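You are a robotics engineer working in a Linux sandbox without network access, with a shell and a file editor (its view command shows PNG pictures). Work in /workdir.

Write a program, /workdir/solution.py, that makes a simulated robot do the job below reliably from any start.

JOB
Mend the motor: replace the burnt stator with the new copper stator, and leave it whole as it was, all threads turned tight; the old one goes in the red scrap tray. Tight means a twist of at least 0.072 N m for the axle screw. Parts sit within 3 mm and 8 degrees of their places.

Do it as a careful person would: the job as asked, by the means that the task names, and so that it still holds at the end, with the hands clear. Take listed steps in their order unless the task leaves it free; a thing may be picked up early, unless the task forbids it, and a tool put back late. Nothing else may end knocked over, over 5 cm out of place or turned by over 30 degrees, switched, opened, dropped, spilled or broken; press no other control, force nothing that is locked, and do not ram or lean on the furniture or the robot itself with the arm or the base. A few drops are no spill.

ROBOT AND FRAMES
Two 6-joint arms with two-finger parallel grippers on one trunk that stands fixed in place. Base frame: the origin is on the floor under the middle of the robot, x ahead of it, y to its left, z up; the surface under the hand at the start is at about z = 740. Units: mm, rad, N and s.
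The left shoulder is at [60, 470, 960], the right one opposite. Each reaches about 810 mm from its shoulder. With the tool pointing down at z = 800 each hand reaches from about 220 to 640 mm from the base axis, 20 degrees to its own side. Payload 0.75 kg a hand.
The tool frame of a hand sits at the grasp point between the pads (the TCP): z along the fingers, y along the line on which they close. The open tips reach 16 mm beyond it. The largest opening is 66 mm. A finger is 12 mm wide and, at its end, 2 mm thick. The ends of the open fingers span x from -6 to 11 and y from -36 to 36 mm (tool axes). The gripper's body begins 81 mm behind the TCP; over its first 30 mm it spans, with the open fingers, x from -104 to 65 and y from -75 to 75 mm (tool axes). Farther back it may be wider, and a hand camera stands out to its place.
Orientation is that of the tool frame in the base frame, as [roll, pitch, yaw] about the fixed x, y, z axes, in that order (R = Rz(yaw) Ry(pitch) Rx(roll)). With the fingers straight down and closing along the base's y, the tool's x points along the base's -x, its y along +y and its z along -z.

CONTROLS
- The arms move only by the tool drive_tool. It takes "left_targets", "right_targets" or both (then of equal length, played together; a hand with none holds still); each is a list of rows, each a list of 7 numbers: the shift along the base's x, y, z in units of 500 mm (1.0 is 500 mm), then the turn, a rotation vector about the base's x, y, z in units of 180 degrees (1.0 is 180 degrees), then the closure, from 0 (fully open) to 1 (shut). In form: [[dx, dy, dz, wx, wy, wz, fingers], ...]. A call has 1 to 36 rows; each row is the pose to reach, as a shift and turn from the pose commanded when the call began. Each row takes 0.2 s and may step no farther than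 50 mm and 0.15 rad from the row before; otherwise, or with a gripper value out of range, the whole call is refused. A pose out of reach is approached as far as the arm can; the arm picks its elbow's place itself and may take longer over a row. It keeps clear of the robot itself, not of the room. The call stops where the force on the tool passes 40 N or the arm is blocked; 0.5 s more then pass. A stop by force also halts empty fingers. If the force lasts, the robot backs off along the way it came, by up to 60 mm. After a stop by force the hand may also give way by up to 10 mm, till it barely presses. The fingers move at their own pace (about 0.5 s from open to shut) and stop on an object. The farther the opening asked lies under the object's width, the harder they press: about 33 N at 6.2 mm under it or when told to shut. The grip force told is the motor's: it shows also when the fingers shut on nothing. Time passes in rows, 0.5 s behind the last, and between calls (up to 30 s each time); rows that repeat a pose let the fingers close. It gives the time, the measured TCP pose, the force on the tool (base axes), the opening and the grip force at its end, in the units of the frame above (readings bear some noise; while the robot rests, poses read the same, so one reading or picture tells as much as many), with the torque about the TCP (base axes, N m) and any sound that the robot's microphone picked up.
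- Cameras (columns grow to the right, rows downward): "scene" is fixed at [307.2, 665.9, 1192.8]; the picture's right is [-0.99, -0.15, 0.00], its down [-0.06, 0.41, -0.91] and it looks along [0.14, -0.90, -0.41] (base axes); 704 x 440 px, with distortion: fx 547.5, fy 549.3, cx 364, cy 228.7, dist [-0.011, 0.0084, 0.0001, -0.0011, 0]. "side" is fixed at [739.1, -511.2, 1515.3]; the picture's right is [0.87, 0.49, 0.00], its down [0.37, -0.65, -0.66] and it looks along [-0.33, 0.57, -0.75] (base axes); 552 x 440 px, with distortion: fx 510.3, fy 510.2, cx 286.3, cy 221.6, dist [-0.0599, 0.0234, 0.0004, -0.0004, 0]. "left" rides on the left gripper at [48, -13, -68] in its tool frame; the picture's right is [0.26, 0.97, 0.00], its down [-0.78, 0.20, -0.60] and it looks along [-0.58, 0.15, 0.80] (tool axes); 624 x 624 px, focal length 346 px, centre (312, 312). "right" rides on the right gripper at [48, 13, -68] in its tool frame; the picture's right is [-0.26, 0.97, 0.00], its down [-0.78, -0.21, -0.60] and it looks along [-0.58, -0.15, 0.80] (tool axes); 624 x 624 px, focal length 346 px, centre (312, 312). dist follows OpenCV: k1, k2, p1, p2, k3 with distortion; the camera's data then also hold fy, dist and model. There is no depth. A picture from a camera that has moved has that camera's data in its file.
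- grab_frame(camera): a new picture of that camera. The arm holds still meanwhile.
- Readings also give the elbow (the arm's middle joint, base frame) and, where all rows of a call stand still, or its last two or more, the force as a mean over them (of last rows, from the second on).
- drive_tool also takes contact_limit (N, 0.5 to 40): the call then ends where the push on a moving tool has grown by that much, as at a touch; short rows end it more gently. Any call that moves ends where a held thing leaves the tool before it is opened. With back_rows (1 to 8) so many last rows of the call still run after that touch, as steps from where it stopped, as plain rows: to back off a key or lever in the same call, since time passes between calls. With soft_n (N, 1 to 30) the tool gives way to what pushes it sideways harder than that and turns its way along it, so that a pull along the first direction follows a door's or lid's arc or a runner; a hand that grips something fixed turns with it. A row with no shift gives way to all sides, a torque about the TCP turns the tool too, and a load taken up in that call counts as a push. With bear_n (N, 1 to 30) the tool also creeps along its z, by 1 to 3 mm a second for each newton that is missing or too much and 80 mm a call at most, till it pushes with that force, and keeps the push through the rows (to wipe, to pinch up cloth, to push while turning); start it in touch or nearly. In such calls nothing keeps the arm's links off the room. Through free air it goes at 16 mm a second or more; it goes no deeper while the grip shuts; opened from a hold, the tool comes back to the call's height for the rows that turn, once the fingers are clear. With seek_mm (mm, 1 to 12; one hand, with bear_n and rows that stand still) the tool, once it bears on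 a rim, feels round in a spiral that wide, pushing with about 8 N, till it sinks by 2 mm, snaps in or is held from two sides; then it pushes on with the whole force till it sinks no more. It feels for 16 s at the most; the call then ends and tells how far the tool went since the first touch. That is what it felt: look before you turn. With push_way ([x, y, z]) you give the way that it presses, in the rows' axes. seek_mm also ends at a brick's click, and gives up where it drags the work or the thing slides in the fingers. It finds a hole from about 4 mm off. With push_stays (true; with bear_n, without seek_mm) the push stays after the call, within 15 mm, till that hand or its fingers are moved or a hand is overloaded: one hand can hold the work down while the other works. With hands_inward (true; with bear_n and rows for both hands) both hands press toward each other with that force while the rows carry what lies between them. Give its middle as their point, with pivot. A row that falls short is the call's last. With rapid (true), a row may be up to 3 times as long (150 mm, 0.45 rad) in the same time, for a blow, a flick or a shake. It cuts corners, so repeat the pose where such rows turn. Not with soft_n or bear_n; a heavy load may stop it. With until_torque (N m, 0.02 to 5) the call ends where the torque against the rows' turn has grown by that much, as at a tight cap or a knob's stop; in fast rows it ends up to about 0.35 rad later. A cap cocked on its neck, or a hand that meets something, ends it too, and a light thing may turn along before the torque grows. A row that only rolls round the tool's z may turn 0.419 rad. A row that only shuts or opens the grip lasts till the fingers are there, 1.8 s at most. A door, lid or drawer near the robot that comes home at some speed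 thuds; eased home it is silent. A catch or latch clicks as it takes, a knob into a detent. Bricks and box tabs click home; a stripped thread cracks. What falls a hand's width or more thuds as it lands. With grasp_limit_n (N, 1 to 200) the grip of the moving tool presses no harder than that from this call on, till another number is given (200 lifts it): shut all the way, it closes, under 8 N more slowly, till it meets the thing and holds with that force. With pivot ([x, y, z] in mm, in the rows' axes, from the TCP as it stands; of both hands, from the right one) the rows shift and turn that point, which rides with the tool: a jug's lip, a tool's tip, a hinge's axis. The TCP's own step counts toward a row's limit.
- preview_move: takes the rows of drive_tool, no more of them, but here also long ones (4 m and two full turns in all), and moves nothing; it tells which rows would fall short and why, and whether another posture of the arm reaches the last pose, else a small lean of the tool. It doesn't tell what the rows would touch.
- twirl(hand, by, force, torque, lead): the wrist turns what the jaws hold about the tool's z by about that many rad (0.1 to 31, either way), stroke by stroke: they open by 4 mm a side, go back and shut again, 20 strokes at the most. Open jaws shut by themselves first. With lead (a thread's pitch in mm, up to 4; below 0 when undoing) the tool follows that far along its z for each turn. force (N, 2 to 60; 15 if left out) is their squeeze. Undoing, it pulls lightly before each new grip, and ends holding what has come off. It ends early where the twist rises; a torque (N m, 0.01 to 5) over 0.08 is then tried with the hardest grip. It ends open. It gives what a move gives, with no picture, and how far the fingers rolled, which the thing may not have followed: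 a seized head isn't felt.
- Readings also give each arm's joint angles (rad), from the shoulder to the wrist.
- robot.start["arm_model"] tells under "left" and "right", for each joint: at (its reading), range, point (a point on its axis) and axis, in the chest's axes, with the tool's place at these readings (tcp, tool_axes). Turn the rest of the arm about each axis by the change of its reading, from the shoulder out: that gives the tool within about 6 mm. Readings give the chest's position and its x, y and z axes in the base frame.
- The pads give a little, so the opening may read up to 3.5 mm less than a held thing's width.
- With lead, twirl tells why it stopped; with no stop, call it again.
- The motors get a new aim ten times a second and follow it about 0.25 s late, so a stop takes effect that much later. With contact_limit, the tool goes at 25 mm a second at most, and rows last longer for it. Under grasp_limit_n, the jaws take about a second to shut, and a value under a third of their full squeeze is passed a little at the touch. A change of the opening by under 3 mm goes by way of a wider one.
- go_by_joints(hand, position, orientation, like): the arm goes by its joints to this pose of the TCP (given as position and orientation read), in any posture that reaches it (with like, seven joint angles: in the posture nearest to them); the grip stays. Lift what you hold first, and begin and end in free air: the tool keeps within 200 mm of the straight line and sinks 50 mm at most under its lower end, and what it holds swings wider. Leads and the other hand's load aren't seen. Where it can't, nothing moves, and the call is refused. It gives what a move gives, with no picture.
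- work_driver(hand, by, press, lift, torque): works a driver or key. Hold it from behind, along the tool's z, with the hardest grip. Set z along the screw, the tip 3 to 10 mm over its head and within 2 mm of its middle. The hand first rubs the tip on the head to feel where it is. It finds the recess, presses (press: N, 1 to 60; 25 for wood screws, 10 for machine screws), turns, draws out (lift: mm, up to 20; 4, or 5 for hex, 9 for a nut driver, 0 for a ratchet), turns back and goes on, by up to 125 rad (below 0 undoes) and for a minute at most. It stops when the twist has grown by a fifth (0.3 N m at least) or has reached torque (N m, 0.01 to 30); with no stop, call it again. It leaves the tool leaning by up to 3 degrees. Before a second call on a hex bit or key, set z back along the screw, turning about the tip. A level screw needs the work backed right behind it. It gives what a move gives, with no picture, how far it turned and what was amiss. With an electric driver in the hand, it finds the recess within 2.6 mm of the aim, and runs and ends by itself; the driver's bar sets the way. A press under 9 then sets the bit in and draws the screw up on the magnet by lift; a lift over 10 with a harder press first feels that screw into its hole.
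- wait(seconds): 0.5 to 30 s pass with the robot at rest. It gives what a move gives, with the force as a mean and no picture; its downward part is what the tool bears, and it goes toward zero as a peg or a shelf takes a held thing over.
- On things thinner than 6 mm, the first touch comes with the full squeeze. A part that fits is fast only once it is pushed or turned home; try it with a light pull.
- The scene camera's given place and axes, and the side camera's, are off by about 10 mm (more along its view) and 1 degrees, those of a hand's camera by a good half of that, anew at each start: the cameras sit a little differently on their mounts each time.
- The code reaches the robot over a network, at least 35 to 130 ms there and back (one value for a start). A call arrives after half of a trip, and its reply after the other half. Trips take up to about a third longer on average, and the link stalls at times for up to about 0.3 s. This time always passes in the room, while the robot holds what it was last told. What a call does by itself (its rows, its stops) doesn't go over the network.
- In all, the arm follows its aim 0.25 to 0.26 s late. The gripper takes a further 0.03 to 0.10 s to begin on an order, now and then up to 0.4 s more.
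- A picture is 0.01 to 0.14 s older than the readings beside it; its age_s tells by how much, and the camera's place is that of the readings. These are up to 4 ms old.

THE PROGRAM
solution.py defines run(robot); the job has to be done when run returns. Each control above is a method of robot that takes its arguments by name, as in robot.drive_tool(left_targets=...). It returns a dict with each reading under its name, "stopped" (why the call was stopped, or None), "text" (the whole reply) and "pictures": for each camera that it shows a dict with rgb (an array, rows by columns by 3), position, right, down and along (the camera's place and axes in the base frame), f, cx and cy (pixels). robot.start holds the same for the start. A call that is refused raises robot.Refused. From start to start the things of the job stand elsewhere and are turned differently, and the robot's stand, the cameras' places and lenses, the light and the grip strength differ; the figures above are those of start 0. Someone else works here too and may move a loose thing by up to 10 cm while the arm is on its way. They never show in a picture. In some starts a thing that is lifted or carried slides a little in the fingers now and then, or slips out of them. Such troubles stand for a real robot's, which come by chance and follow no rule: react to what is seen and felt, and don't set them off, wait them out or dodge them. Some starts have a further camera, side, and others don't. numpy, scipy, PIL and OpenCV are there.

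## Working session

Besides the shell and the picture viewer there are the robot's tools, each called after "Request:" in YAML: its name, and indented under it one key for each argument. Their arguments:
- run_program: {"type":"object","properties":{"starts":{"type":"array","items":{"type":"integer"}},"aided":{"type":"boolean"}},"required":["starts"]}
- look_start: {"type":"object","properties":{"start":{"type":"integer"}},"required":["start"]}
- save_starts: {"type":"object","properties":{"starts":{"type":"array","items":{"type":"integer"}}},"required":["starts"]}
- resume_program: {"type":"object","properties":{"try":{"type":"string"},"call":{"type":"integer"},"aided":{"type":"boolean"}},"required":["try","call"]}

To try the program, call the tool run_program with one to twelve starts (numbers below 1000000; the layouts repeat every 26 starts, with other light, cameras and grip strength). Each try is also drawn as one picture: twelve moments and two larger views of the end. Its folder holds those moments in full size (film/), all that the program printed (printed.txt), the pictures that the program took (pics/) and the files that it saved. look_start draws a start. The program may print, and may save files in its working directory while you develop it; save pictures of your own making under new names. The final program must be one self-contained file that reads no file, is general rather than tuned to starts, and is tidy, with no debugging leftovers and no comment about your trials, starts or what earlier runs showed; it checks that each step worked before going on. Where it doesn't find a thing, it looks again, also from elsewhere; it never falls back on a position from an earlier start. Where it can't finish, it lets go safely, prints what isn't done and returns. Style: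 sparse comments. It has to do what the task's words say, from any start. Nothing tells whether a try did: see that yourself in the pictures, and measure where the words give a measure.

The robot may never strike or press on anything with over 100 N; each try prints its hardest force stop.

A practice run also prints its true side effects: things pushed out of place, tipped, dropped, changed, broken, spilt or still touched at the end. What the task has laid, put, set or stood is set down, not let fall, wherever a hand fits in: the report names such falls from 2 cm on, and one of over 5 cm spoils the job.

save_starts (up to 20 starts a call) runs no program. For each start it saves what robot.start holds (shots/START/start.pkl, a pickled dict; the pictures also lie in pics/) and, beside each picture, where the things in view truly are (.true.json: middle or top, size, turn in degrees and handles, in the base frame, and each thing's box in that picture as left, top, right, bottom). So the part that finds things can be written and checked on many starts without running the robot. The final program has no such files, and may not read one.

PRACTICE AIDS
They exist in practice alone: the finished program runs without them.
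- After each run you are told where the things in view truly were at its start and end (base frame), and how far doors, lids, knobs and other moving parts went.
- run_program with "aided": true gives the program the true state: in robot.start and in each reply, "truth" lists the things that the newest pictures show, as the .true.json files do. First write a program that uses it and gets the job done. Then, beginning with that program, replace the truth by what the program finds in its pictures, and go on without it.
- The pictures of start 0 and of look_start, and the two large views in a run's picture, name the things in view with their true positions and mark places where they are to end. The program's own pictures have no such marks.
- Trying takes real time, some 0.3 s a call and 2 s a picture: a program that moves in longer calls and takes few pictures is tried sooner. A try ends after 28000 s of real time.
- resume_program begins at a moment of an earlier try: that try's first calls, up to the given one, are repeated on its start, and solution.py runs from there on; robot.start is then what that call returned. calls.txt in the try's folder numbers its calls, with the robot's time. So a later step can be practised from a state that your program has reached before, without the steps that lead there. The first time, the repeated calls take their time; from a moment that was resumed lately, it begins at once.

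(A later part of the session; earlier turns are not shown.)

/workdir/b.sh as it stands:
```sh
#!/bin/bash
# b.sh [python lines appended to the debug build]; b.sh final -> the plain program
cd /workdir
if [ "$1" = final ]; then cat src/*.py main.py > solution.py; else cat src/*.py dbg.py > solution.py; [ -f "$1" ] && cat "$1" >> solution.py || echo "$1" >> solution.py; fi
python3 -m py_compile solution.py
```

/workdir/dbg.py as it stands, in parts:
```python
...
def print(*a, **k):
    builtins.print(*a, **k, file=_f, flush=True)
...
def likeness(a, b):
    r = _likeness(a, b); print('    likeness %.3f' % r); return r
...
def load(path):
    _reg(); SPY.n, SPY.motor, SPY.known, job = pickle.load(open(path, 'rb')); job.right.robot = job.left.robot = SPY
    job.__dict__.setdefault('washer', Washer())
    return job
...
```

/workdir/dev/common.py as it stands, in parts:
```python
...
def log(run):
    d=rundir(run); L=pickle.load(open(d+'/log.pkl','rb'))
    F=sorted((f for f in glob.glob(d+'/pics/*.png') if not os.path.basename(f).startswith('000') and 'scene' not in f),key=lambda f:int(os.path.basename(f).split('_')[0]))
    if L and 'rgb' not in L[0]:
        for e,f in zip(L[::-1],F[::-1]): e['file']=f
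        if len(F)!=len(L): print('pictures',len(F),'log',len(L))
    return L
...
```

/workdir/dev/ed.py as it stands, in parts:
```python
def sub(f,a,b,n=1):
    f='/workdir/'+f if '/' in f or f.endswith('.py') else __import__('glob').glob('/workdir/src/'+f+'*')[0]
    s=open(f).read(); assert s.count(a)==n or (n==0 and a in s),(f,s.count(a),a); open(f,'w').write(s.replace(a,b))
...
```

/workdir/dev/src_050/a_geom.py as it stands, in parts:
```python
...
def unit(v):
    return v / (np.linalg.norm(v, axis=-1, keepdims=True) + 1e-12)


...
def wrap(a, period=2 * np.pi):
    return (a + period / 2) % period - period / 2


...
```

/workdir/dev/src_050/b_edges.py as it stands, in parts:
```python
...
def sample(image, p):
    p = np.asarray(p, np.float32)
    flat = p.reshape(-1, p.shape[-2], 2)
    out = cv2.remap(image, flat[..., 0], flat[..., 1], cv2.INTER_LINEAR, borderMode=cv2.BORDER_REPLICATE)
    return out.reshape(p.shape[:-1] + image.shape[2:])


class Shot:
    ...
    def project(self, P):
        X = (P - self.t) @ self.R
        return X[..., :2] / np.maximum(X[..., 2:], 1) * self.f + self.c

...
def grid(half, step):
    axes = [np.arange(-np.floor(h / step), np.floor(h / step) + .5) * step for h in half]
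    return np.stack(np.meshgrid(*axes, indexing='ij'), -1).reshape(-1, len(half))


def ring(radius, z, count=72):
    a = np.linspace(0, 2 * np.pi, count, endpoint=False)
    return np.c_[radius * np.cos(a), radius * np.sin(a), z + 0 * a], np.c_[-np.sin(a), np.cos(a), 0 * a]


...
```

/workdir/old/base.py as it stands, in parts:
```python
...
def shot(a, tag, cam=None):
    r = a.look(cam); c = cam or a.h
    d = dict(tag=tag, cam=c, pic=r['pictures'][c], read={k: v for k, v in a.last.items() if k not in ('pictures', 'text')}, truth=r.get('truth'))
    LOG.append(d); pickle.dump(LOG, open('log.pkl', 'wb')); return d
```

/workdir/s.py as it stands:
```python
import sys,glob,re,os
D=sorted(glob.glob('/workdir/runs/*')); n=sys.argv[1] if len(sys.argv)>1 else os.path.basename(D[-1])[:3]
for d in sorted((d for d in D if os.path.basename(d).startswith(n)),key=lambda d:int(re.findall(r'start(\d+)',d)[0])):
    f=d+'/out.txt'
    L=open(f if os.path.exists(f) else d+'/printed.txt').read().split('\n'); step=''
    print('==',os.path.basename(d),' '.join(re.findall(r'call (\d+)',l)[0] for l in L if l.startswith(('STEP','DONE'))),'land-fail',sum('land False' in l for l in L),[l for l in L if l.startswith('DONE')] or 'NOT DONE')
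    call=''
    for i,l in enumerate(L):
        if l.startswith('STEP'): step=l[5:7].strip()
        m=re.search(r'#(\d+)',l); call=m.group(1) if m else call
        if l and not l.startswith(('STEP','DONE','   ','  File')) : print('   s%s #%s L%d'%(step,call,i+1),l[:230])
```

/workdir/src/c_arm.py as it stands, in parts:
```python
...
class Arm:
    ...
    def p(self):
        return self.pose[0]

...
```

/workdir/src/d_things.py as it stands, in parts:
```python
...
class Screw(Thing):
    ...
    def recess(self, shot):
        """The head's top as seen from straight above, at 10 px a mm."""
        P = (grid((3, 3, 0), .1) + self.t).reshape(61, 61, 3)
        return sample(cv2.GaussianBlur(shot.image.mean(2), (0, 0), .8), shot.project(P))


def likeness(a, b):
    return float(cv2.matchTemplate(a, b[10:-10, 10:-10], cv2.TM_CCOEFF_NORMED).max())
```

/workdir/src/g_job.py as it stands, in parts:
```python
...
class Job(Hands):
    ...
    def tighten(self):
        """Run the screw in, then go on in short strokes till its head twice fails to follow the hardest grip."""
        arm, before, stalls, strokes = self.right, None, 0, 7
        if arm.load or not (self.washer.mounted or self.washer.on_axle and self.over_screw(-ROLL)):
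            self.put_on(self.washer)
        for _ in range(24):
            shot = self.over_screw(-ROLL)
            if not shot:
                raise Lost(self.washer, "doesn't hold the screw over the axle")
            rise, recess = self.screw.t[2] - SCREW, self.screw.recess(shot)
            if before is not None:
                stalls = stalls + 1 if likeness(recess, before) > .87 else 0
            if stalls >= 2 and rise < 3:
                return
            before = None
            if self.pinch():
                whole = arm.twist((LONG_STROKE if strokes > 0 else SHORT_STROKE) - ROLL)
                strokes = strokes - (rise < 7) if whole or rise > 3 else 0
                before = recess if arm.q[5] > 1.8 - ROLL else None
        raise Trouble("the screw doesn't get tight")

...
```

View /workdir/m.png

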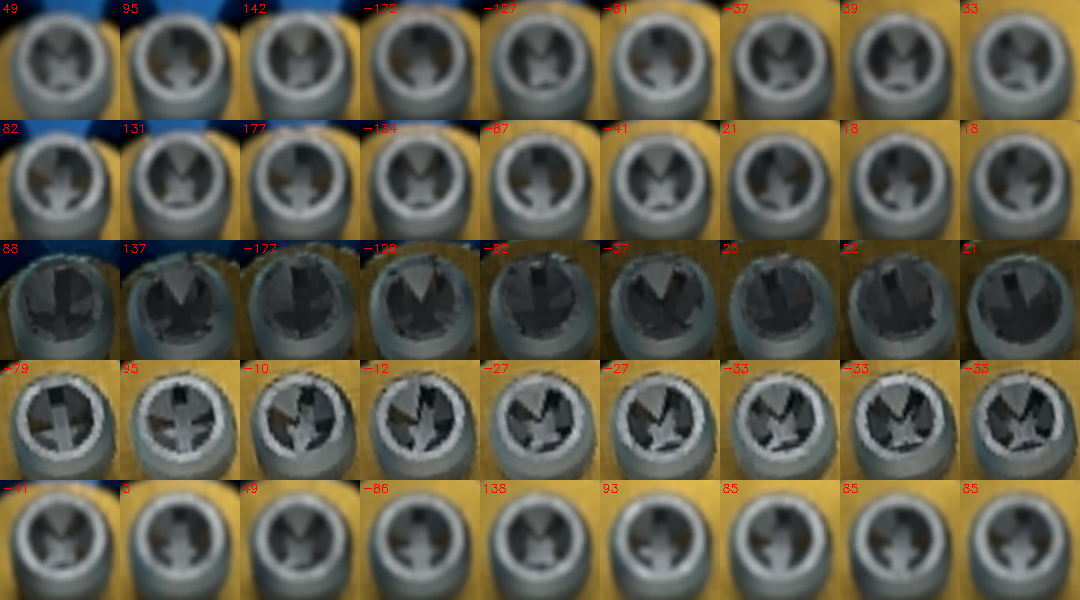

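```bash
cd /workdir && cat > dev/h3.py <<'E'
exec(open('/workdir/dev/common.py').read())
D=pickle.load(open('/workdir/dev/h1.pkl','rb'))
pairs=[(a,b,abs(wrap(b['yaw']-a['yaw'],90))) for a,b in zip(D,D[1:]) if a['run']==b['run'] and a['z']<814.5 and b['z']<814.5]
def old(a,b): return likeness(b['old'][20:81,20:81],a['old'][20:81,20:81])
def polar(img,c,radii):
    P=np.array([ring(r*10,0,48)[0][:,:2] for r in radii])+c
    return sample(img,P[...,::-1])
def make(radii,low,blur=1.5,reach=8,log=False):
    def f(a,b):
        A,B=[cv2.GaussianBlur(np.log(d['img'].mean(2)+10) if log else d['img'].mean(2),(0,0),blur) for d in (a,b)]
        def clean(X):
            F=np.fft.rfft(X,axis=-1); F[...,:low]=0; X=np.fft.irfft(F,axis=-1).reshape(X.shape[:-2]+(-1,)); return unit(X)
        x=clean(polar(A,[50,50],radii))
        Y=clean(np.array([polar(B,50+s,radii) for s in grid((reach,reach),2)]))
        return float((Y@x).max())
    return f
def dog(s1,s2,half,reach=10,round_=False):
    def f(a,b):
        A,B=[cv2.GaussianBlur(d['img'].mean(2),(0,0),s1)-cv2.GaussianBlur(d['img'].mean(2),(0,0),s2) for d in (a,b)]
        return float(cv2.matchTemplate(B[50-half-reach:51+half+reach,50-half-reach:51+half+reach],A[50-half:51+half,50-half:51+half],cv2.TM_CCOEFF_NORMED).max())
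    return f
V={'old':old}
for low in (1,2,3):
    for hi in (2.2,2.8): V['polar%d %.1f'%(low,hi)]=make(np.arange(.7,hi+.01,.3),low)
for s2 in (4,6,10):
    for half in (16,20): V['dog %d %d'%(s2,half)]=dog(2,s2,half)
for k,f in V.items():
    v=np.array([f(a,b) for a,b,_ in pairs]); d=np.array([p[2] for p in pairs])
    s,o,m=v[d<=3],v[d>=33],v[(d>3)&(d<=10)]
    print('%-12s same n%d'%(k,len(s)),np.percentile(s,[0,2,5,10,50]),' near',np.percentile(m,[10,50]),' follow n%d'%len(o),np.percentile(o,[50,90,98,100]))
E
python3 dev/h3.py
```

```text
old          same n124 [0.32 0.68 0.84 0.87 0.96]  near [0.86 0.93]  follow n215 [0.58 0.77 0.8  0.86]
polar1 2.2   same n124 [0.15 0.56 0.83 0.88 0.95]  near [0.84 0.93]  follow n215 [0.52 0.73 0.77 0.82]
polar1 2.8   same n124 [0.14 0.4  0.71 0.82 0.94]  near [0.81 0.9 ]  follow n215 [0.5  0.71 0.77 0.82]
polar2 2.2   same n124 [0.27 0.56 0.83 0.89 0.95]  near [0.82 0.92]  follow n215 [0.59 0.76 0.83 0.86]
polar2 2.8   same n124 [0.18 0.46 0.7  0.82 0.92]  near [0.79 0.89]  follow n215 [0.5  0.69 0.76 0.81]
polar3 2.2   same n124 [0.37 0.5  0.84 0.87 0.94]  near [0.73 0.89]  follow n215 [0.36 0.56 0.63 0.74]
polar3 2.8   same n124 [0.29 0.43 0.62 0.79 0.9 ]  near [0.7  0.84]  follow n215 [0.33 0.49 0.57 0.61]
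dog 4 16     same n124 [0.14 0.27 0.76 0.81 0.9 ]  near [0.78 0.85]  follow n215 [0.39 0.54 0.62 0.7 ]
dog 4 20     same n124 [0.13 0.22 0.77 0.82 0.91]  near [0.8  0.88]  follow n215 [0.34 0.51 0.58 0.69]
dog 6 16     same n124 [0.2  0.38 0.8  0.85 0.93]  near [0.81 0.89]  follow n215 [0.48 0.64 0.71 0.75]
dog 6 20     same n124 [0.1  0.25 0.8  0.86 0.93]  near [0.83 0.91]  follow n215 [0.44 0.6  0.67 0.71]
dog 10 16    same n124 [0.12 0.58 0.8  0.87 0.95]  near [0.85 0.93]  follow n215 [0.61 0.75 0.8  0.83]
dog 10 20    same n124 [0.24 0.43 0.75 0.87 0.95]  near [0.85 0.93]  follow n215 [0.51 0.71 0.76 0.8 ]
```

```bash
cd /workdir && cat >> dev/h3.py <<'E'
print()
def dog2(s1,s2,half,reach):
    def f(a,b):
        k=half+reach
        A,B=[d['img'].mean(2)[50-k:51+k,50-k:51+k] for d in (a,b)]
        A,B=[cv2.GaussianBlur(X,(0,0),s1)-cv2.GaussianBlur(X,(0,0),s2) for X in (A,B)]
        return float(cv2.matchTemplate(B,A[reach:-reach,reach:-reach],cv2.TM_CCOEFF_NORMED).max())
    return f
for k in [(s1,s2,h,r) for s1,s2 in ((1.5,3),(2,3),(2,4),(2.5,3.5),(3,4)) for h,r in ((18,12),(20,10),(20,15),(23,12))]:
    f=dog2(*k); v=np.array([f(a,b) for a,b,_ in pairs]); d=np.array([p[2] for p in pairs])
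    s,o,m=v[d<=3],v[d>=33],v[(d>3)&(d<=10)]
    print('%-20s same'%(k,),np.percentile(s,[2,5,10,50]),' near',np.percentile(m,[10,50]),' follow',np.percentile(o,[50,90,98,100]),' 25-33',v[(d>25)&(d<33)].max().round(2))
E
python3 dev/h3.py | tail -20
```

```text
(1.5, 3, 18, 12)     same [0.22 0.71 0.78 0.88]  near [0.74 0.81]  follow [0.32 0.44 0.51 0.65]  25-33 0.61
(1.5, 3, 20, 10)     same [0.2  0.72 0.79 0.88]  near [0.75 0.82]  follow [0.28 0.44 0.5  0.65]  25-33 0.53
(1.5, 3, 20, 15)     same [0.5  0.72 0.79 0.88]  near [0.75 0.82]  follow [0.31 0.45 0.5  0.65]  25-33 0.54
(1.5, 3, 23, 12)     same [0.21 0.65 0.72 0.89]  near [0.75 0.82]  follow [0.4  0.57 0.63 0.71]  25-33 0.55
(2, 3, 18, 12)       same [0.24 0.74 0.8  0.89]  near [0.76 0.83]  follow [0.33 0.46 0.53 0.67]  25-33 0.63
(2, 3, 20, 10)       same [0.21 0.74 0.8  0.89]  near [0.77 0.85]  follow [0.3  0.47 0.52 0.66]  25-33 0.56
(2, 3, 20, 15)       same [0.52 0.74 0.8  0.89]  near [0.77 0.85]  follow [0.33 0.47 0.52 0.66]  25-33 0.58
(2, 3, 23, 12)       same [0.23 0.66 0.73 0.9 ]  near [0.77 0.84]  follow [0.41 0.59 0.65 0.72]  25-33 0.57
(2, 4, 18, 12)       same [0.27 0.78 0.82 0.91]  near [0.79 0.87]  follow [0.37 0.51 0.6  0.7 ]  25-33 0.67
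(2, 4, 20, 10)       same [0.24 0.77 0.82 0.91]  near [0.8  0.88]  follow [0.33 0.51 0.57 0.69]  25-33 0.62
(2, 4, 20, 15)       same [0.58 0.77 0.82 0.91]  near [0.8  0.88]  follow [0.36 0.51 0.58 0.69]  25-33 0.64
(2, 4, 23, 12)       same [0.25 0.69 0.76 0.92]  near [0.79 0.87]  follow [0.44 0.62 0.67 0.74]  25-33 0.62
(2.5, 3.5, 18, 12)   same [0.27 0.79 0.82 0.91]  near [0.79 0.87]  follow [0.37 0.52 0.59 0.7 ]  25-33 0.67
(2.5, 3.5, 20, 10)   same [0.25 0.77 0.82 0.91]  near [0.81 0.88]  follow [0.34 0.52 0.58 0.69]  25-33 0.62
(2.5, 3.5, 20, 15)   same [0.58 0.77 0.82 0.91]  near [0.81 0.88]  follow [0.37 0.52 0.58 0.69]  25-33 0.64
(2.5, 3.5, 23, 12)   same [0.25 0.68 0.76 0.92]  near [0.79 0.87]  follow [0.45 0.62 0.67 0.74]  25-33 0.62
(3, 4, 18, 12)       same [0.33 0.79 0.84 0.93]  near [0.81 0.89]  follow [0.42 0.57 0.64 0.72]  25-33 0.71
(3, 4, 20, 10)       same [0.28 0.8  0.85 0.93]  near [0.82 0.9 ]  follow [0.39 0.57 0.62 0.71]  25-33 0.68
(3, 4, 20, 15)       same [0.63 0.8  0.85 0.93]  near [0.82 0.9 ]  follow [0.42 0.57 0.63 0.71]  25-33 0.69
(3, 4, 23, 12)       same [0.28 0.71 0.78 0.93]  near [0.82 0.89]  follow [0.46 0.65 0.7  0.75]  25-33 0.66
```

```bash
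cd /workdir && python3 - <<'E'
exec(open('/workdir/dev/ed.py').read())
sub('d', '''        """The head's top as seen from straight above, at 10 px a mm."""
        P = (grid((3, 3, 0), .1) + self.t).reshape(61, 61, 3)
        return sample(cv2.GaussianBlur(shot.image.mean(2), (0, 0), .8), shot.project(P))


def likeness(a, b):
    return float(cv2.matchTemplate(a, b[10:-10, 10:-10], cv2.TM_CCOEFF_NORMED).max())
''', '''        """The fine detail of the head's top as seen from straight above, at 10 px a mm."""
        P = (grid((35, 35, 0), 1) / 10 + self.t).reshape(71, 71, 3)
        top = sample(shot.image.mean(2), shot.project(P))
        return cv2.GaussianBlur(top, (0, 0), 2) - cv2.GaussianBlur(top, (0, 0), 3)


def likeness(a, b):
    return float(cv2.matchTemplate(a, b[15:-15, 15:-15], cv2.TM_CCOEFF_NORMED).max())
''')
sub('g', """        arm, before, stalls, strokes = self.right, None, 0, 7
""", """        arm, before, whole, stalls, strokes = self.right, None, False, 0, 7
""")
sub('g', """                stalls = stalls + 1 if likeness(recess, before) > .87 else 0
            if stalls >= 2 and rise < 3:
""", """                stalls = stalls + (1 if whole else .5) if likeness(recess, before) > .72 else 0
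            if stalls > 1 and rise < 3:
""")
E
grep -n "def tighten" -A26 src/g_job.py; python3 dev/lint.py | tail -1; ./b.sh "MAX_CALLS=900"
```

```text
128:    def tighten(self):
129-        """Run the screw in, then go on in short strokes till its head twice fails to follow the hardest grip."""
130-        arm, before, whole, stalls, strokes = self.right, None, False, 0, 7
131-        if arm.load or not (self.washer.mounted or self.washer.on_axle and self.over_screw(-ROLL)):
132-            self.put_on(self.washer)
133-        for _ in range(24):
134-            shot = self.over_screw(-ROLL)
135-            if not shot:
136-                raise Lost(self.washer, "doesn't hold the screw over the axle")
137-            rise, recess = self.screw.t[2] - SCREW, self.screw.recess(shot)
138-            if before is not None:
139-                stalls = stalls + (1 if whole else .5) if likeness(recess, before) > .72 else 0
140-            if stalls > 1 and rise < 3:
141-                return
142-            before = None
143-            if self.pinch():
144-                whole = arm.twist((LONG_STROKE if strokes > 0 else SHORT_STROKE) - ROLL)
145-                strokes = strokes - (rise < 7) if whole or rise > 3 else 0
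146-                before = recess if arm.q[5] > 1.8 - ROLL else None
147-        raise Trouble("the screw doesn't get tight")
148-
149-    def take_off(self, part):
150-        arm = self.right
151-        if arm.load is not part:
152-            if self.bench.floor(part.t) < 0:
153-                return
154-            try:
1631 lines; longest 146 ; over 130: 4 ; over 120: 27
```

Request:
run_program:
  starts: [142,143,145,146,147,148,149,138]
  aided: true

```text
start 142: the program ran to its end; ended at 504 s after 363 calls; force stops 0; side effects: none; picture: runs/056_start142/film.png
truly, at the start (base frame, mm): copper stator middle [403.0, -77.0, 754.0], turned 91.0 degrees; ball bearing middle [465.0, -100.0, 798.0], turned -90.0 degrees; rotor bell middle [465.0, -100.0, 792.0], turned -90.0 degrees; brass cup washer middle [465.0, -100.0, 812.0], turned -90.0 degrees; axle screw middle [465.0, -100.0, 811.0], turned -90.0 degrees; burnt stator middle [465.0, -100.0, 784.0], turned -90.0 degrees; scrap top [335.0, 96.0, 744.0], turned -77.0 degrees; red scrap tray middle [335.0, 96.0, 756.0], turned -77.0 degrees; stator holder middle [480.0, 115.0, 749.0], turned -90.0 degrees; yellow screwdriver middle [558.0, -278.0, 824.0], turned -82.0 degrees; screwdriver holder middle [555.0, -259.0, 768.0], turned -82.0 degrees
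truly, at the end (base frame, mm): copper stator middle [465.0, -100.0, 784.0], turned 90.0 degrees; ball bearing middle [465.0, -100.0, 798.0], turned -89.0 degrees; rotor bell middle [465.0, -101.0, 792.0], turned -90.0 degrees; brass cup washer middle [465.0, -100.0, 812.0], turned -99.0 degrees; axle screw middle [465.0, -100.0, 811.0], turned 132.0 degrees; burnt stator middle [335.0, 86.0, 752.0], turned -88.0 degrees; scrap top [335.0, 96.0, 744.0], turned -77.0 degrees; yellow screwdriver middle [558.0, -278.0, 824.0], turned -82.0 degrees; screwdriver holder middle [555.0, -259.0, 768.0], turned -82.0 degrees; red scrap tray middle [335.0, 96.0, 756.0], turned -77.0 degrees; stator holder middle [480.0, 115.0, 749.0], turned -90.0 degrees

start 143: the program ran to its end; ended at 512 s after 353 calls; force stops 0; side effects: none; picture: runs/056_start143/film.png
truly, at the start (base frame, mm): copper stator middle [364.0, -11.0, 749.0], turned -157.0 degrees; ball bearing middle [465.0, -100.0, 798.0], turned -90.0 degrees; rotor bell middle [465.0, -100.0, 792.0], turned -90.0 degrees; brass cup washer middle [465.0, -100.0, 812.0], turned -90.0 degrees; axle screw middle [465.0, -100.0, 811.0], turned -90.0 degrees; burnt stator middle [465.0, -100.0, 784.0], turned -90.0 degrees; scrap top [348.0, 138.0, 744.0], turned -56.0 degrees; yellow screwdriver middle [340.0, -339.0, 824.0], turned -110.0 degrees; red scrap tray middle [348.0, 138.0, 756.0], turned -56.0 degrees; stator holder middle [480.0, 115.0, 749.0], turned -90.0 degrees; screwdriver holder middle [347.0, -320.0, 768.0], turned -110.0 degrees
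truly, at the end (base frame, mm): copper stator middle [465.0, -100.0, 784.0], turned -150.0 degrees; ball bearing middle [465.0, -100.0, 798.0], turned -91.0 degrees; rotor bell middle [466.0, -99.0, 792.0], turned -90.0 degrees; brass cup washer middle [465.0, -100.0, 812.0], turned -90.0 degrees; axle screw middle [465.0, -100.0, 811.0], turned 16.0 degrees; burnt stator middle [349.0, 115.0, 752.0], turned -59.0 degrees; scrap top [348.0, 138.0, 744.0], turned -56.0 degrees; yellow screwdriver middle [340.0, -339.0, 824.0], turned -110.0 degrees; screwdriver holder middle [347.0, -320.0, 768.0], turned -110.0 degrees; red scrap tray middle [348.0, 138.0, 756.0], turned -56.0 degrees; stator holder middle [480.0, 115.0, 749.0], turned -90.0 degrees

start 145: the program ran to its end; ended at 415 s after 285 calls; force stops 0; side effects: none; picture: runs/056_start145/film.png
truly, at the start (base frame, mm): copper stator middle [355.0, 87.0, 749.0], turned 31.0 degrees; ball bearing middle [465.0, -50.0, 798.0], turned -90.0 degrees; rotor bell middle [465.0, -50.0, 792.0], turned -90.0 degrees; brass cup washer middle [465.0, -50.0, 812.0], turned -90.0 degrees; axle screw middle [465.0, -50.0, 811.0], turned -90.0 degrees; burnt stator middle [465.0, -50.0, 784.0], turned -90.0 degrees; scrap top [325.0, 247.0, 744.0], turned -113.0 degrees; yellow screwdriver middle [545.0, -246.0, 824.0], turned -95.0 degrees; red scrap tray middle [325.0, 247.0, 756.0], turned -113.0 degrees; screwdriver holder middle [547.0, -226.0, 768.0], turned -95.0 degrees; stator holder middle [480.0, 165.0, 749.0], turned -90.0 degrees; motor leaflet middle [737.0, 9.0, 873.0], turned -97.0 degrees
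truly, at the end (base frame, mm): copper stator middle [465.0, -50.0, 784.0], turned 31.0 degrees; ball bearing middle [488.0, -227.0, 745.0], turned -85.0 degrees; rotor bell middle [350.0, -54.0, 756.0], turned -90.0 degrees; brass cup washer middle [350.0, -53.0, 776.0], turned -80.0 degrees; axle screw middle [350.0, -53.0, 774.0], turned 31.0 degrees; burnt stator middle [326.0, 252.0, 752.0], turned -55.0 degrees; scrap top [325.0, 247.0, 744.0], turned -113.0 degrees; yellow screwdriver middle [545.0, -246.0, 824.0], turned -95.0 degrees; screwdriver holder middle [547.0, -226.0, 768.0], turned -95.0 degrees; red scrap tray middle [325.0, 247.0, 756.0], turned -113.0 degrees; motor leaflet middle [737.0, 9.0, 873.0], turned -97.0 degrees; stator holder middle [480.0, 165.0, 749.0], turned -90.0 degrees

start 146: the program ran to its end; ended at 539 s after 362 calls; force stops 0; side effects: none; picture: runs/056_start146/film.png
truly, at the start (base frame, mm): copper stator middle [366.0, -80.0, 755.0], turned 167.0 degrees; ball bearing middle [465.0, -200.0, 798.0], turned -90.0 degrees; rotor bell middle [465.0, -200.0, 792.0], turned -90.0 degrees; brass cup washer middle [465.0, -200.0, 812.0], turned -90.0 degrees; axle screw middle [465.0, -200.0, 811.0], turned -90.0 degrees; burnt stator middle [465.0, -200.0, 784.0], turned -90.0 degrees; scrap top [342.0, 69.0, 744.0], turned -110.0 degrees; red scrap tray middle [342.0, 69.0, 756.0], turned -110.0 degrees; stator holder middle [414.0, -70.0, 749.0], turned -100.0 degrees; yellow screwdriver middle [531.0, -433.0, 824.0], turned -71.0 degrees; screwdriver holder middle [525.0, -414.0, 768.0], turned -71.0 degrees; motor leaflet middle [733.0, -98.0, 873.0], turned -82.0 degrees
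truly, at the end (base frame, mm): copper stator middle [465.0, -200.0, 784.0], turned -180.0 degrees; ball bearing middle [465.0, -200.0, 798.0], turned -105.0 degrees; rotor bell middle [465.0, -201.0, 792.0], turned -90.0 degrees; brass cup washer middle [465.0, -200.0, 812.0], turned -90.0 degrees; axle screw middle [465.0, -200.0, 811.0], turned -39.0 degrees; burnt stator middle [340.0, 60.0, 752.0], turned -89.0 degrees; scrap top [342.0, 69.0, 744.0], turned -110.0 degrees; yellow screwdriver middle [531.0, -433.0, 824.0], turned -71.0 degrees; screwdriver holder middle [525.0, -414.0, 768.0], turned -71.0 degrees; red scrap tray middle [342.0, 69.0, 756.0], turned -110.0 degrees; stator holder middle [414.0, -70.0, 749.0], turned -100.0 degrees

start 147: the program ran to its end; ended at 526 s after 352 calls; force stops 0; side effects: none; picture: runs/056_start147/film.png
truly, at the start (base frame, mm): copper stator middle [590.0, -57.0, 749.0], turned 78.0 degrees; ball bearing middle [465.0, -100.0, 798.0], turned -90.0 degrees; rotor bell middle [465.0, -100.0, 792.0], turned -90.0 degrees; brass cup washer middle [465.0, -100.0, 812.0], turned -90.0 degrees; axle screw middle [465.0, -100.0, 811.0], turned -90.0 degrees; burnt stator middle [465.0, -100.0, 784.0], turned -90.0 degrees; scrap top [334.0, -69.0, 744.0], turned 64.0 degrees; yellow screwdriver middle [573.0, -308.0, 824.0], turned -63.0 degrees; red scrap tray middle [334.0, -69.0, 756.0], turned 64.0 degrees; stator holder middle [480.0, 115.0, 749.0], turned -90.0 degrees; screwdriver holder middle [564.0, -290.0, 768.0], turned -63.0 degrees; motor leaflet middle [756.0, -179.0, 873.0], turned -87.0 degrees
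truly, at the end (base frame, mm): copper stator middle [465.0, -100.0, 784.0], turned 30.0 degrees; ball bearing middle [465.0, -100.0, 798.0], turned -90.0 degrees; rotor bell middle [466.0, -100.0, 792.0], turned -90.0 degrees; brass cup washer middle [465.0, -100.0, 812.0], turned -61.0 degrees; axle screw middle [465.0, -100.0, 811.0], turned 4.0 degrees; burnt stator middle [338.0, -66.0, 752.0], turned -89.0 degrees; scrap top [334.0, -69.0, 744.0], turned 64.0 degrees; yellow screwdriver middle [573.0, -308.0, 824.0], turned -63.0 degrees; screwdriver holder middle [564.0, -290.0, 768.0], turned -63.0 degrees; red scrap tray middle [334.0, -69.0, 756.0], turned 64.0 degrees; stator holder middle [480.0, 115.0, 749.0], turned -90.0 degrees

start 148: the program ran to its end; ended at 505 s after 338 calls; force stops 0; side effects: none; picture: runs/056_start148/film.png
truly, at the start (base frame, mm): copper stator middle [451.0, -152.0, 754.0], turned 6.0 degrees; rotor bell middle [515.0, -200.0, 792.0], turned -90.0 degrees; brass cup washer middle [515.0, -200.0, 812.0], turned -90.0 degrees; axle screw middle [515.0, -200.0, 811.0], turned -90.0 degrees; scrap top [390.0, 112.0, 744.0], turned -96.0 degrees; yellow screwdriver middle [414.0, -449.0, 824.0], turned -52.0 degrees; red scrap tray middle [390.0, 112.0, 756.0], turned -96.0 degrees; screwdriver holder middle [401.0, -434.0, 768.0], turned -52.0 degrees; stator holder middle [530.0, 15.0, 749.0], turned -90.0 degrees; motor leaflet middle [717.0, -217.0, 873.0], turned -86.0 degrees
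truly, at the end (base frame, mm): copper stator middle [515.0, -200.0, 784.0], turned 0.0 degrees; ball bearing middle [515.0, -200.0, 798.0], turned -91.0 degrees; rotor bell middle [515.0, -200.0, 792.0], turned -90.0 degrees; brass cup washer middle [515.0, -200.0, 812.0], turned -164.0 degrees; axle screw middle [515.0, -200.0, 811.0], turned -2.0 degrees; burnt stator middle [391.0, 89.0, 752.0], turned -56.0 degrees; scrap top [390.0, 112.0, 744.0], turned -96.0 degrees; yellow screwdriver middle [414.0, -449.0, 824.0], turned -52.0 degrees; screwdriver holder middle [401.0, -434.0, 768.0], turned -52.0 degrees; red scrap tray middle [390.0, 112.0, 756.0], turned -96.0 degrees

start 149: the program ran to its end; ended at 580 s after 383 calls; force stops 0; side effects: none; picture: runs/056_start149/film.png
truly, at the start (base frame, mm): copper stator middle [549.0, -135.0, 749.0], turned 111.0 degrees; ball bearing middle [465.0, -100.0, 798.0], turned -90.0 degrees; rotor bell middle [465.0, -100.0, 792.0], turned -90.0 degrees; brass cup washer middle [465.0, -100.0, 812.0], turned -90.0 degrees; axle screw middle [465.0, -100.0, 811.0], turned -90.0 degrees; burnt stator middle [465.0, -100.0, 784.0], turned -90.0 degrees; scrap top [351.0, 99.0, 744.0], turned -78.0 degrees; yellow screwdriver middle [480.0, -301.0, 824.0], turned -75.0 degrees; screwdriver holder middle [475.0, -281.0, 768.0], turned -75.0 degrees; red scrap tray middle [351.0, 99.0, 756.0], turned -78.0 degrees; stator holder middle [480.0, 115.0, 749.0], turned -90.0 degrees; motor leaflet middle [750.0, -175.0, 873.0], turned -105.0 degrees
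truly, at the end (base frame, mm): copper stator middle [466.0, -100.0, 784.0], turned 119.0 degrees; ball bearing middle [465.0, -100.0, 798.0], turned -90.0 degrees; rotor bell middle [465.0, -100.0, 792.0], turned -89.0 degrees; brass cup washer middle [465.0, -100.0, 812.0], turned -135.0 degrees; axle screw middle [465.0, -100.0, 811.0], turned 121.0 degrees; burnt stator middle [353.0, 84.0, 752.0], turned -60.0 degrees; scrap top [351.0, 99.0, 744.0], turned -78.0 degrees; yellow screwdriver middle [480.0, -301.0, 824.0], turned -75.0 degrees; screwdriver holder middle [475.0, -281.0, 768.0], turned -75.0 degrees; red scrap tray middle [351.0, 99.0, 756.0], turned -78.0 degrees; stator holder middle [480.0, 115.0, 749.0], turned -90.0 degrees

start 138: the program ran to its end; ended at 618 s after 422 calls; force stops 0; side effects: none; picture: runs/056_start138/film.png
truly, at the start (base frame, mm): copper stator middle [567.0, -31.0, 755.0], turned 7.0 degrees; ball bearing middle [565.0, -200.0, 798.0], turned -90.0 degrees; rotor bell middle [565.0, -200.0, 792.0], turned -90.0 degrees; brass cup washer middle [565.0, -200.0, 812.0], turned -90.0 degrees; axle screw middle [565.0, -200.0, 811.0], turned -90.0 degrees; burnt stator middle [565.0, -200.0, 784.0], turned -90.0 degrees; scrap top [450.0, -39.0, 744.0], turned -104.0 degrees; red scrap tray middle [450.0, -39.0, 756.0], turned -104.0 degrees; yellow screwdriver middle [576.0, -375.0, 824.0], turned -91.0 degrees; stator holder middle [587.0, 19.0, 749.0], turned -79.0 degrees; screwdriver holder middle [576.0, -355.0, 768.0], turned -91.0 degrees; motor leaflet middle [740.0, -70.0, 873.0], turned -90.0 degrees
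truly, at the end (base frame, mm): copper stator middle [565.0, -200.0, 784.0], turned 61.0 degrees; ball bearing middle [565.0, -200.0, 798.0], turned -89.0 degrees; rotor bell middle [566.0, -200.0, 792.0], turned -90.0 degrees; brass cup washer middle [565.0, -200.0, 812.0], turned -89.0 degrees; axle screw middle [565.0, -200.0, 811.0], turned 5.0 degrees; burnt stator middle [451.0, -33.0, 752.0], turned -88.0 degrees; scrap top [450.0, -39.0, 744.0], turned -104.0 degrees; yellow screwdriver middle [576.0, -375.0, 824.0], turned -91.0 degrees; screwdriver holder middle [576.0, -355.0, 768.0], turned -91.0 degrees
```

```bash
cd /workdir && python3 s.py 056; ls runs | tail -12; cat runs/056_start145/out.txt | tail -60 | cut -c1-260
```

```text
== 056_start138 0 34 37 121 143 165 187 237 283 323 418 422 land-fail 4 ['DONE call 422, 618 s, real 752 s, cpu 57 s, 217 MB']
   s9 #370 L331   #370 545s drive_tool {} stopped in row 13 (right hand): the held thing left the tool; the commanded pose is now the measured one []
   s9 #410 L367   #410 600s drive_tool {} stopped in row 7 (right hand): the held thing left the tool; the commanded pose is now the measured one []
== 056_start142 0 34 37 97 119 141 164 208 234 260 359 363 land-fail 0 ['DONE call 363, 504 s, real 655 s, cpu 56 s, 216 MB']
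   s2 #53 L47   #53 86s drive_tool {} stopped in row 7 (right hand): the held thing left the tool; the commanded pose is now the measured one []
   s6 #171 L156 the copper stator is not where it was; trying again
   s6 #171 L157   HUNT copper stator [-64.41  23.39  11.76]
   s9 #307 L317   #307 439s drive_tool {} stopped in row 7 (right hand): the held thing left the tool; the commanded pose is now the measured one []
   s9 #318 L326   #318 451s drive_tool {} stopped in row 7 (right hand): the held thing left the tool; the commanded pose is now the measured one []
   s9 #334 L339   #334 468s drive_tool {} stopped in row 7 (right hand): the held thing left the tool; the commanded pose is now the measured one []
   s9 #345 L348   #345 480s drive_tool {} stopped in row 7 (right hand): the held thing left the tool; the commanded pose is now the measured one []
== 056_start143 0 34 37 89 111 136 160 224 249 274 349 353 land-fail 2 ['DONE call 353, 512 s, real 662 s, cpu 53 s, 217 MB']
== 056_start145 0 34 37 105 128 150 190 261 land-fail 0 NOT DONE
   s7 #268 L259 the bearing is not where it was; trying again
   s7 #268 L260   HUNT bearing [ -18.3  -112.01    1.19]
   s7 #276 L268 the right hand can't get at the bearing; trying again
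   s7 #276 L272 the right hand can't get at the bearing; trying again
   s7 #276 L276 the right hand can't get at the bearing; trying again
   s7 #276 L280 the right hand can't get at the bearing; trying again
   s7 #276 L284 Traceback (most recent call last):
   s7 #276 L298 <run_path>.Trouble: the right hand can't get at the bearing
== 056_start146 0 34 37 90 112 134 157 188 214 257 358 362 land-fail 1 ['DONE call 362, 539 s, real 670 s, cpu 55 s, 218 MB']
   s9 #301 L300   #301 456s drive_tool {} stopped in row 15 (right hand): the held thing left the tool; the commanded pose is now the measured one []
   s9 #320 L315   #320 486s drive_tool {} stopped in row 7 (right hand): the held thing left the tool; the commanded pose is now the measured one []
   s9 #333 L324   #333 501s drive_tool {} stopped in row 7 (right hand): the held thing left the tool; the commanded pose is now the measured one []
   s9 #344 L332   #344 514s drive_tool {} stopped in row 7 (right hand): the held thing left the tool; the commanded pose is now the measured one []
== 056_start147 0 34 37 89 111 133 156 210 238 269 348 352 land-fail 0 ['DONE call 352, 526 s, real 655 s, cpu 53 s, 221 MB']
== 056_start148 0 34 37 102 124 146 168 197 225 259 334 338 land-fail 1 ['DONE call 338, 506 s, real 651 s, cpu 58 s, 215 MB']
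== 056_start149 0 34 37 92 114 137 159 201 226 266 379 383 land-fail 1 ['DONE call 383, 580 s, real 752 s, cpu 54 s, 214 MB']
055_start137
055_start140
055_start141
055_start144
056_start138
056_start142
056_start143
056_start145
056_start146
056_start147
056_start148
056_start149
      #251 fit copper stator m0.61 s0.65 n92 [ 0.2   0.47 81.59] d [-0.17 -0.15  0.24] [ 0.5 -0.1] y-0.0 TRUE [ 1.  0. 72.] y30 t1 (0)
      held [2.7  0.14 1.86] [-0.  10.1] w 40.1
      shift [0.46 0.06 0.  ]
    lower True 5 [-0.53 -0.52  1.62] F [0.1, -0.6, 3.3]
      #257 fit copper stator m0.50 s0.62 n87 [-0.2   0.   43.57] d [ 0.34  0.53 -0.05] [-1.7  1.2] y0.6 TRUE [ 0.  0. 35.] y31 t2 (0)
      #257 fit copper stator NONE [-0.2   0.   43.57] TRUE [ 0.  0. 35.] y31 t2 (0)
      held [2.1  0.12 2.03] [-0.  12.3] w 40.1
      shift [ 0.11 -1.1   0.  ]
    #257 release at [-0.31  1.1  43.57] F [0.1, -0.6, 3.3]
      shift [-0.37  1.11  0.  ]
      #261 fit copper stator m0.67 s0.65 n101 [-0.19  0.32 41.58] d [-0.19  0.32 -0.42] [0.  0.1] y0.8 TRUE [ 0.  0. 34.] y31 t0 (0)
STEP 7 put on the bearing: call 261, 389 s, real 509 s
    grasp right bearing [0.39 1.05 0.1 ]
    grasp left bearing [inf  0.  0.]
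    grasp right bearing [0.39 1.05 0.1 ]
    #265 travel right 3 [ -18. -109.   54.] yaw 60 lean 6 miss [1. 0. 1.]
      #266 fit bearing m0.99 s0.94 n119 [ -18.3  -112.01    1.19] d [ 0.47 -1.24 -0.36] [-0.1 -0. ] y0.1 TRUE [ -18. -112.   -4.] y-72 t0 (0)
      land True 1 at [ -17.3  -110.27   32.44] miss [-0.17  0.76  0.56] [-0.1 -0.1  0. ] sag [ -1. -22.  -6.   2.  -1.  -2.]
      #268 fit bearing NONE [ -18.3  -112.01    1.19] TRUE [  23. -177.   -5.] y-85 t0 (0)
the bearing is not where it was; trying again
  HUNT bearing [ -18.3  -112.01    1.19]
    #272 travel right 1 [ -42. -131.  120.] yaw 39 lean 0 miss [1. 0. 2.]
      #274 fit bearing m0.70 s0.96 n121 [  23.36 -177.51   -0.3 ] d [ 3.59 -0.96 -6.3 ] [-0.1  1. ] y0.1 TRUE [  23. -177.   -5.] y-85 t0 (0)
    #275 travel right 1 [ -11. -197.   97.] yaw 30 lean 0 miss [ 1. -0.  1.]
      #276 fit bearing m0.80 s0.94 n119 [  23.3  -176.73    0.67] d [-0.06  0.78  0.97] [-1.   0.3] y0.1 TRUE [  23. -177.   -5.] y-85 t0 (0)
    grasp right bearing [inf 0.  0.1]
    grasp left bearing [inf  0.  0.]
    grasp right bearing [inf 0.  0.1]
the right hand can't get at the bearing; trying again
    grasp right bearing [inf 0.  0.1]
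    grasp left bearing [inf  0.  0.]
    grasp right bearing [inf 0.  0.1]
the right hand can't get at the bearing; trying again
    grasp right bearing [inf 0.  0.1]
    grasp left bearing [inf  0.  0.]
    grasp right bearing [inf 0.  0.1]
the right hand can't get at the bearing; trying again
    grasp right bearing [inf 0.  0.1]
    grasp left bearing [inf  0.  0.]
    grasp right bearing [inf 0.  0.1]
the right hand can't get at the bearing; trying again
    grasp right bearing [inf 0.  0.1]
    grasp left bearing [inf  0.  0.]
    grasp right bearing [inf 0.  0.1]
Traceback (most recent call last):
  File "solution.py", line 1726, in run
    job.attempt(*step)
    ~~~~~~~~~~~^^^^^^^
  File "solution.py", line 1595, in attempt
    return step(*args)
  File "solution.py", line 1555, in put_on
    self.fetch(part)
    ~~~~~~~~~~^^^^^^
  File "solution.py", line 1529, in fetch
    self.take(self.arm_for(part, right), part)
    ~~~~~~~~~^^^^^^^^^^^^^^^^^^^^^^^^^^^^^^^^^
  File "solution.py", line 1215, in take
    raise Trouble(f"the {arm.hand} hand can't get at the {part.name}")
<run_path>.Trouble: the right hand can't get at the bearing
```

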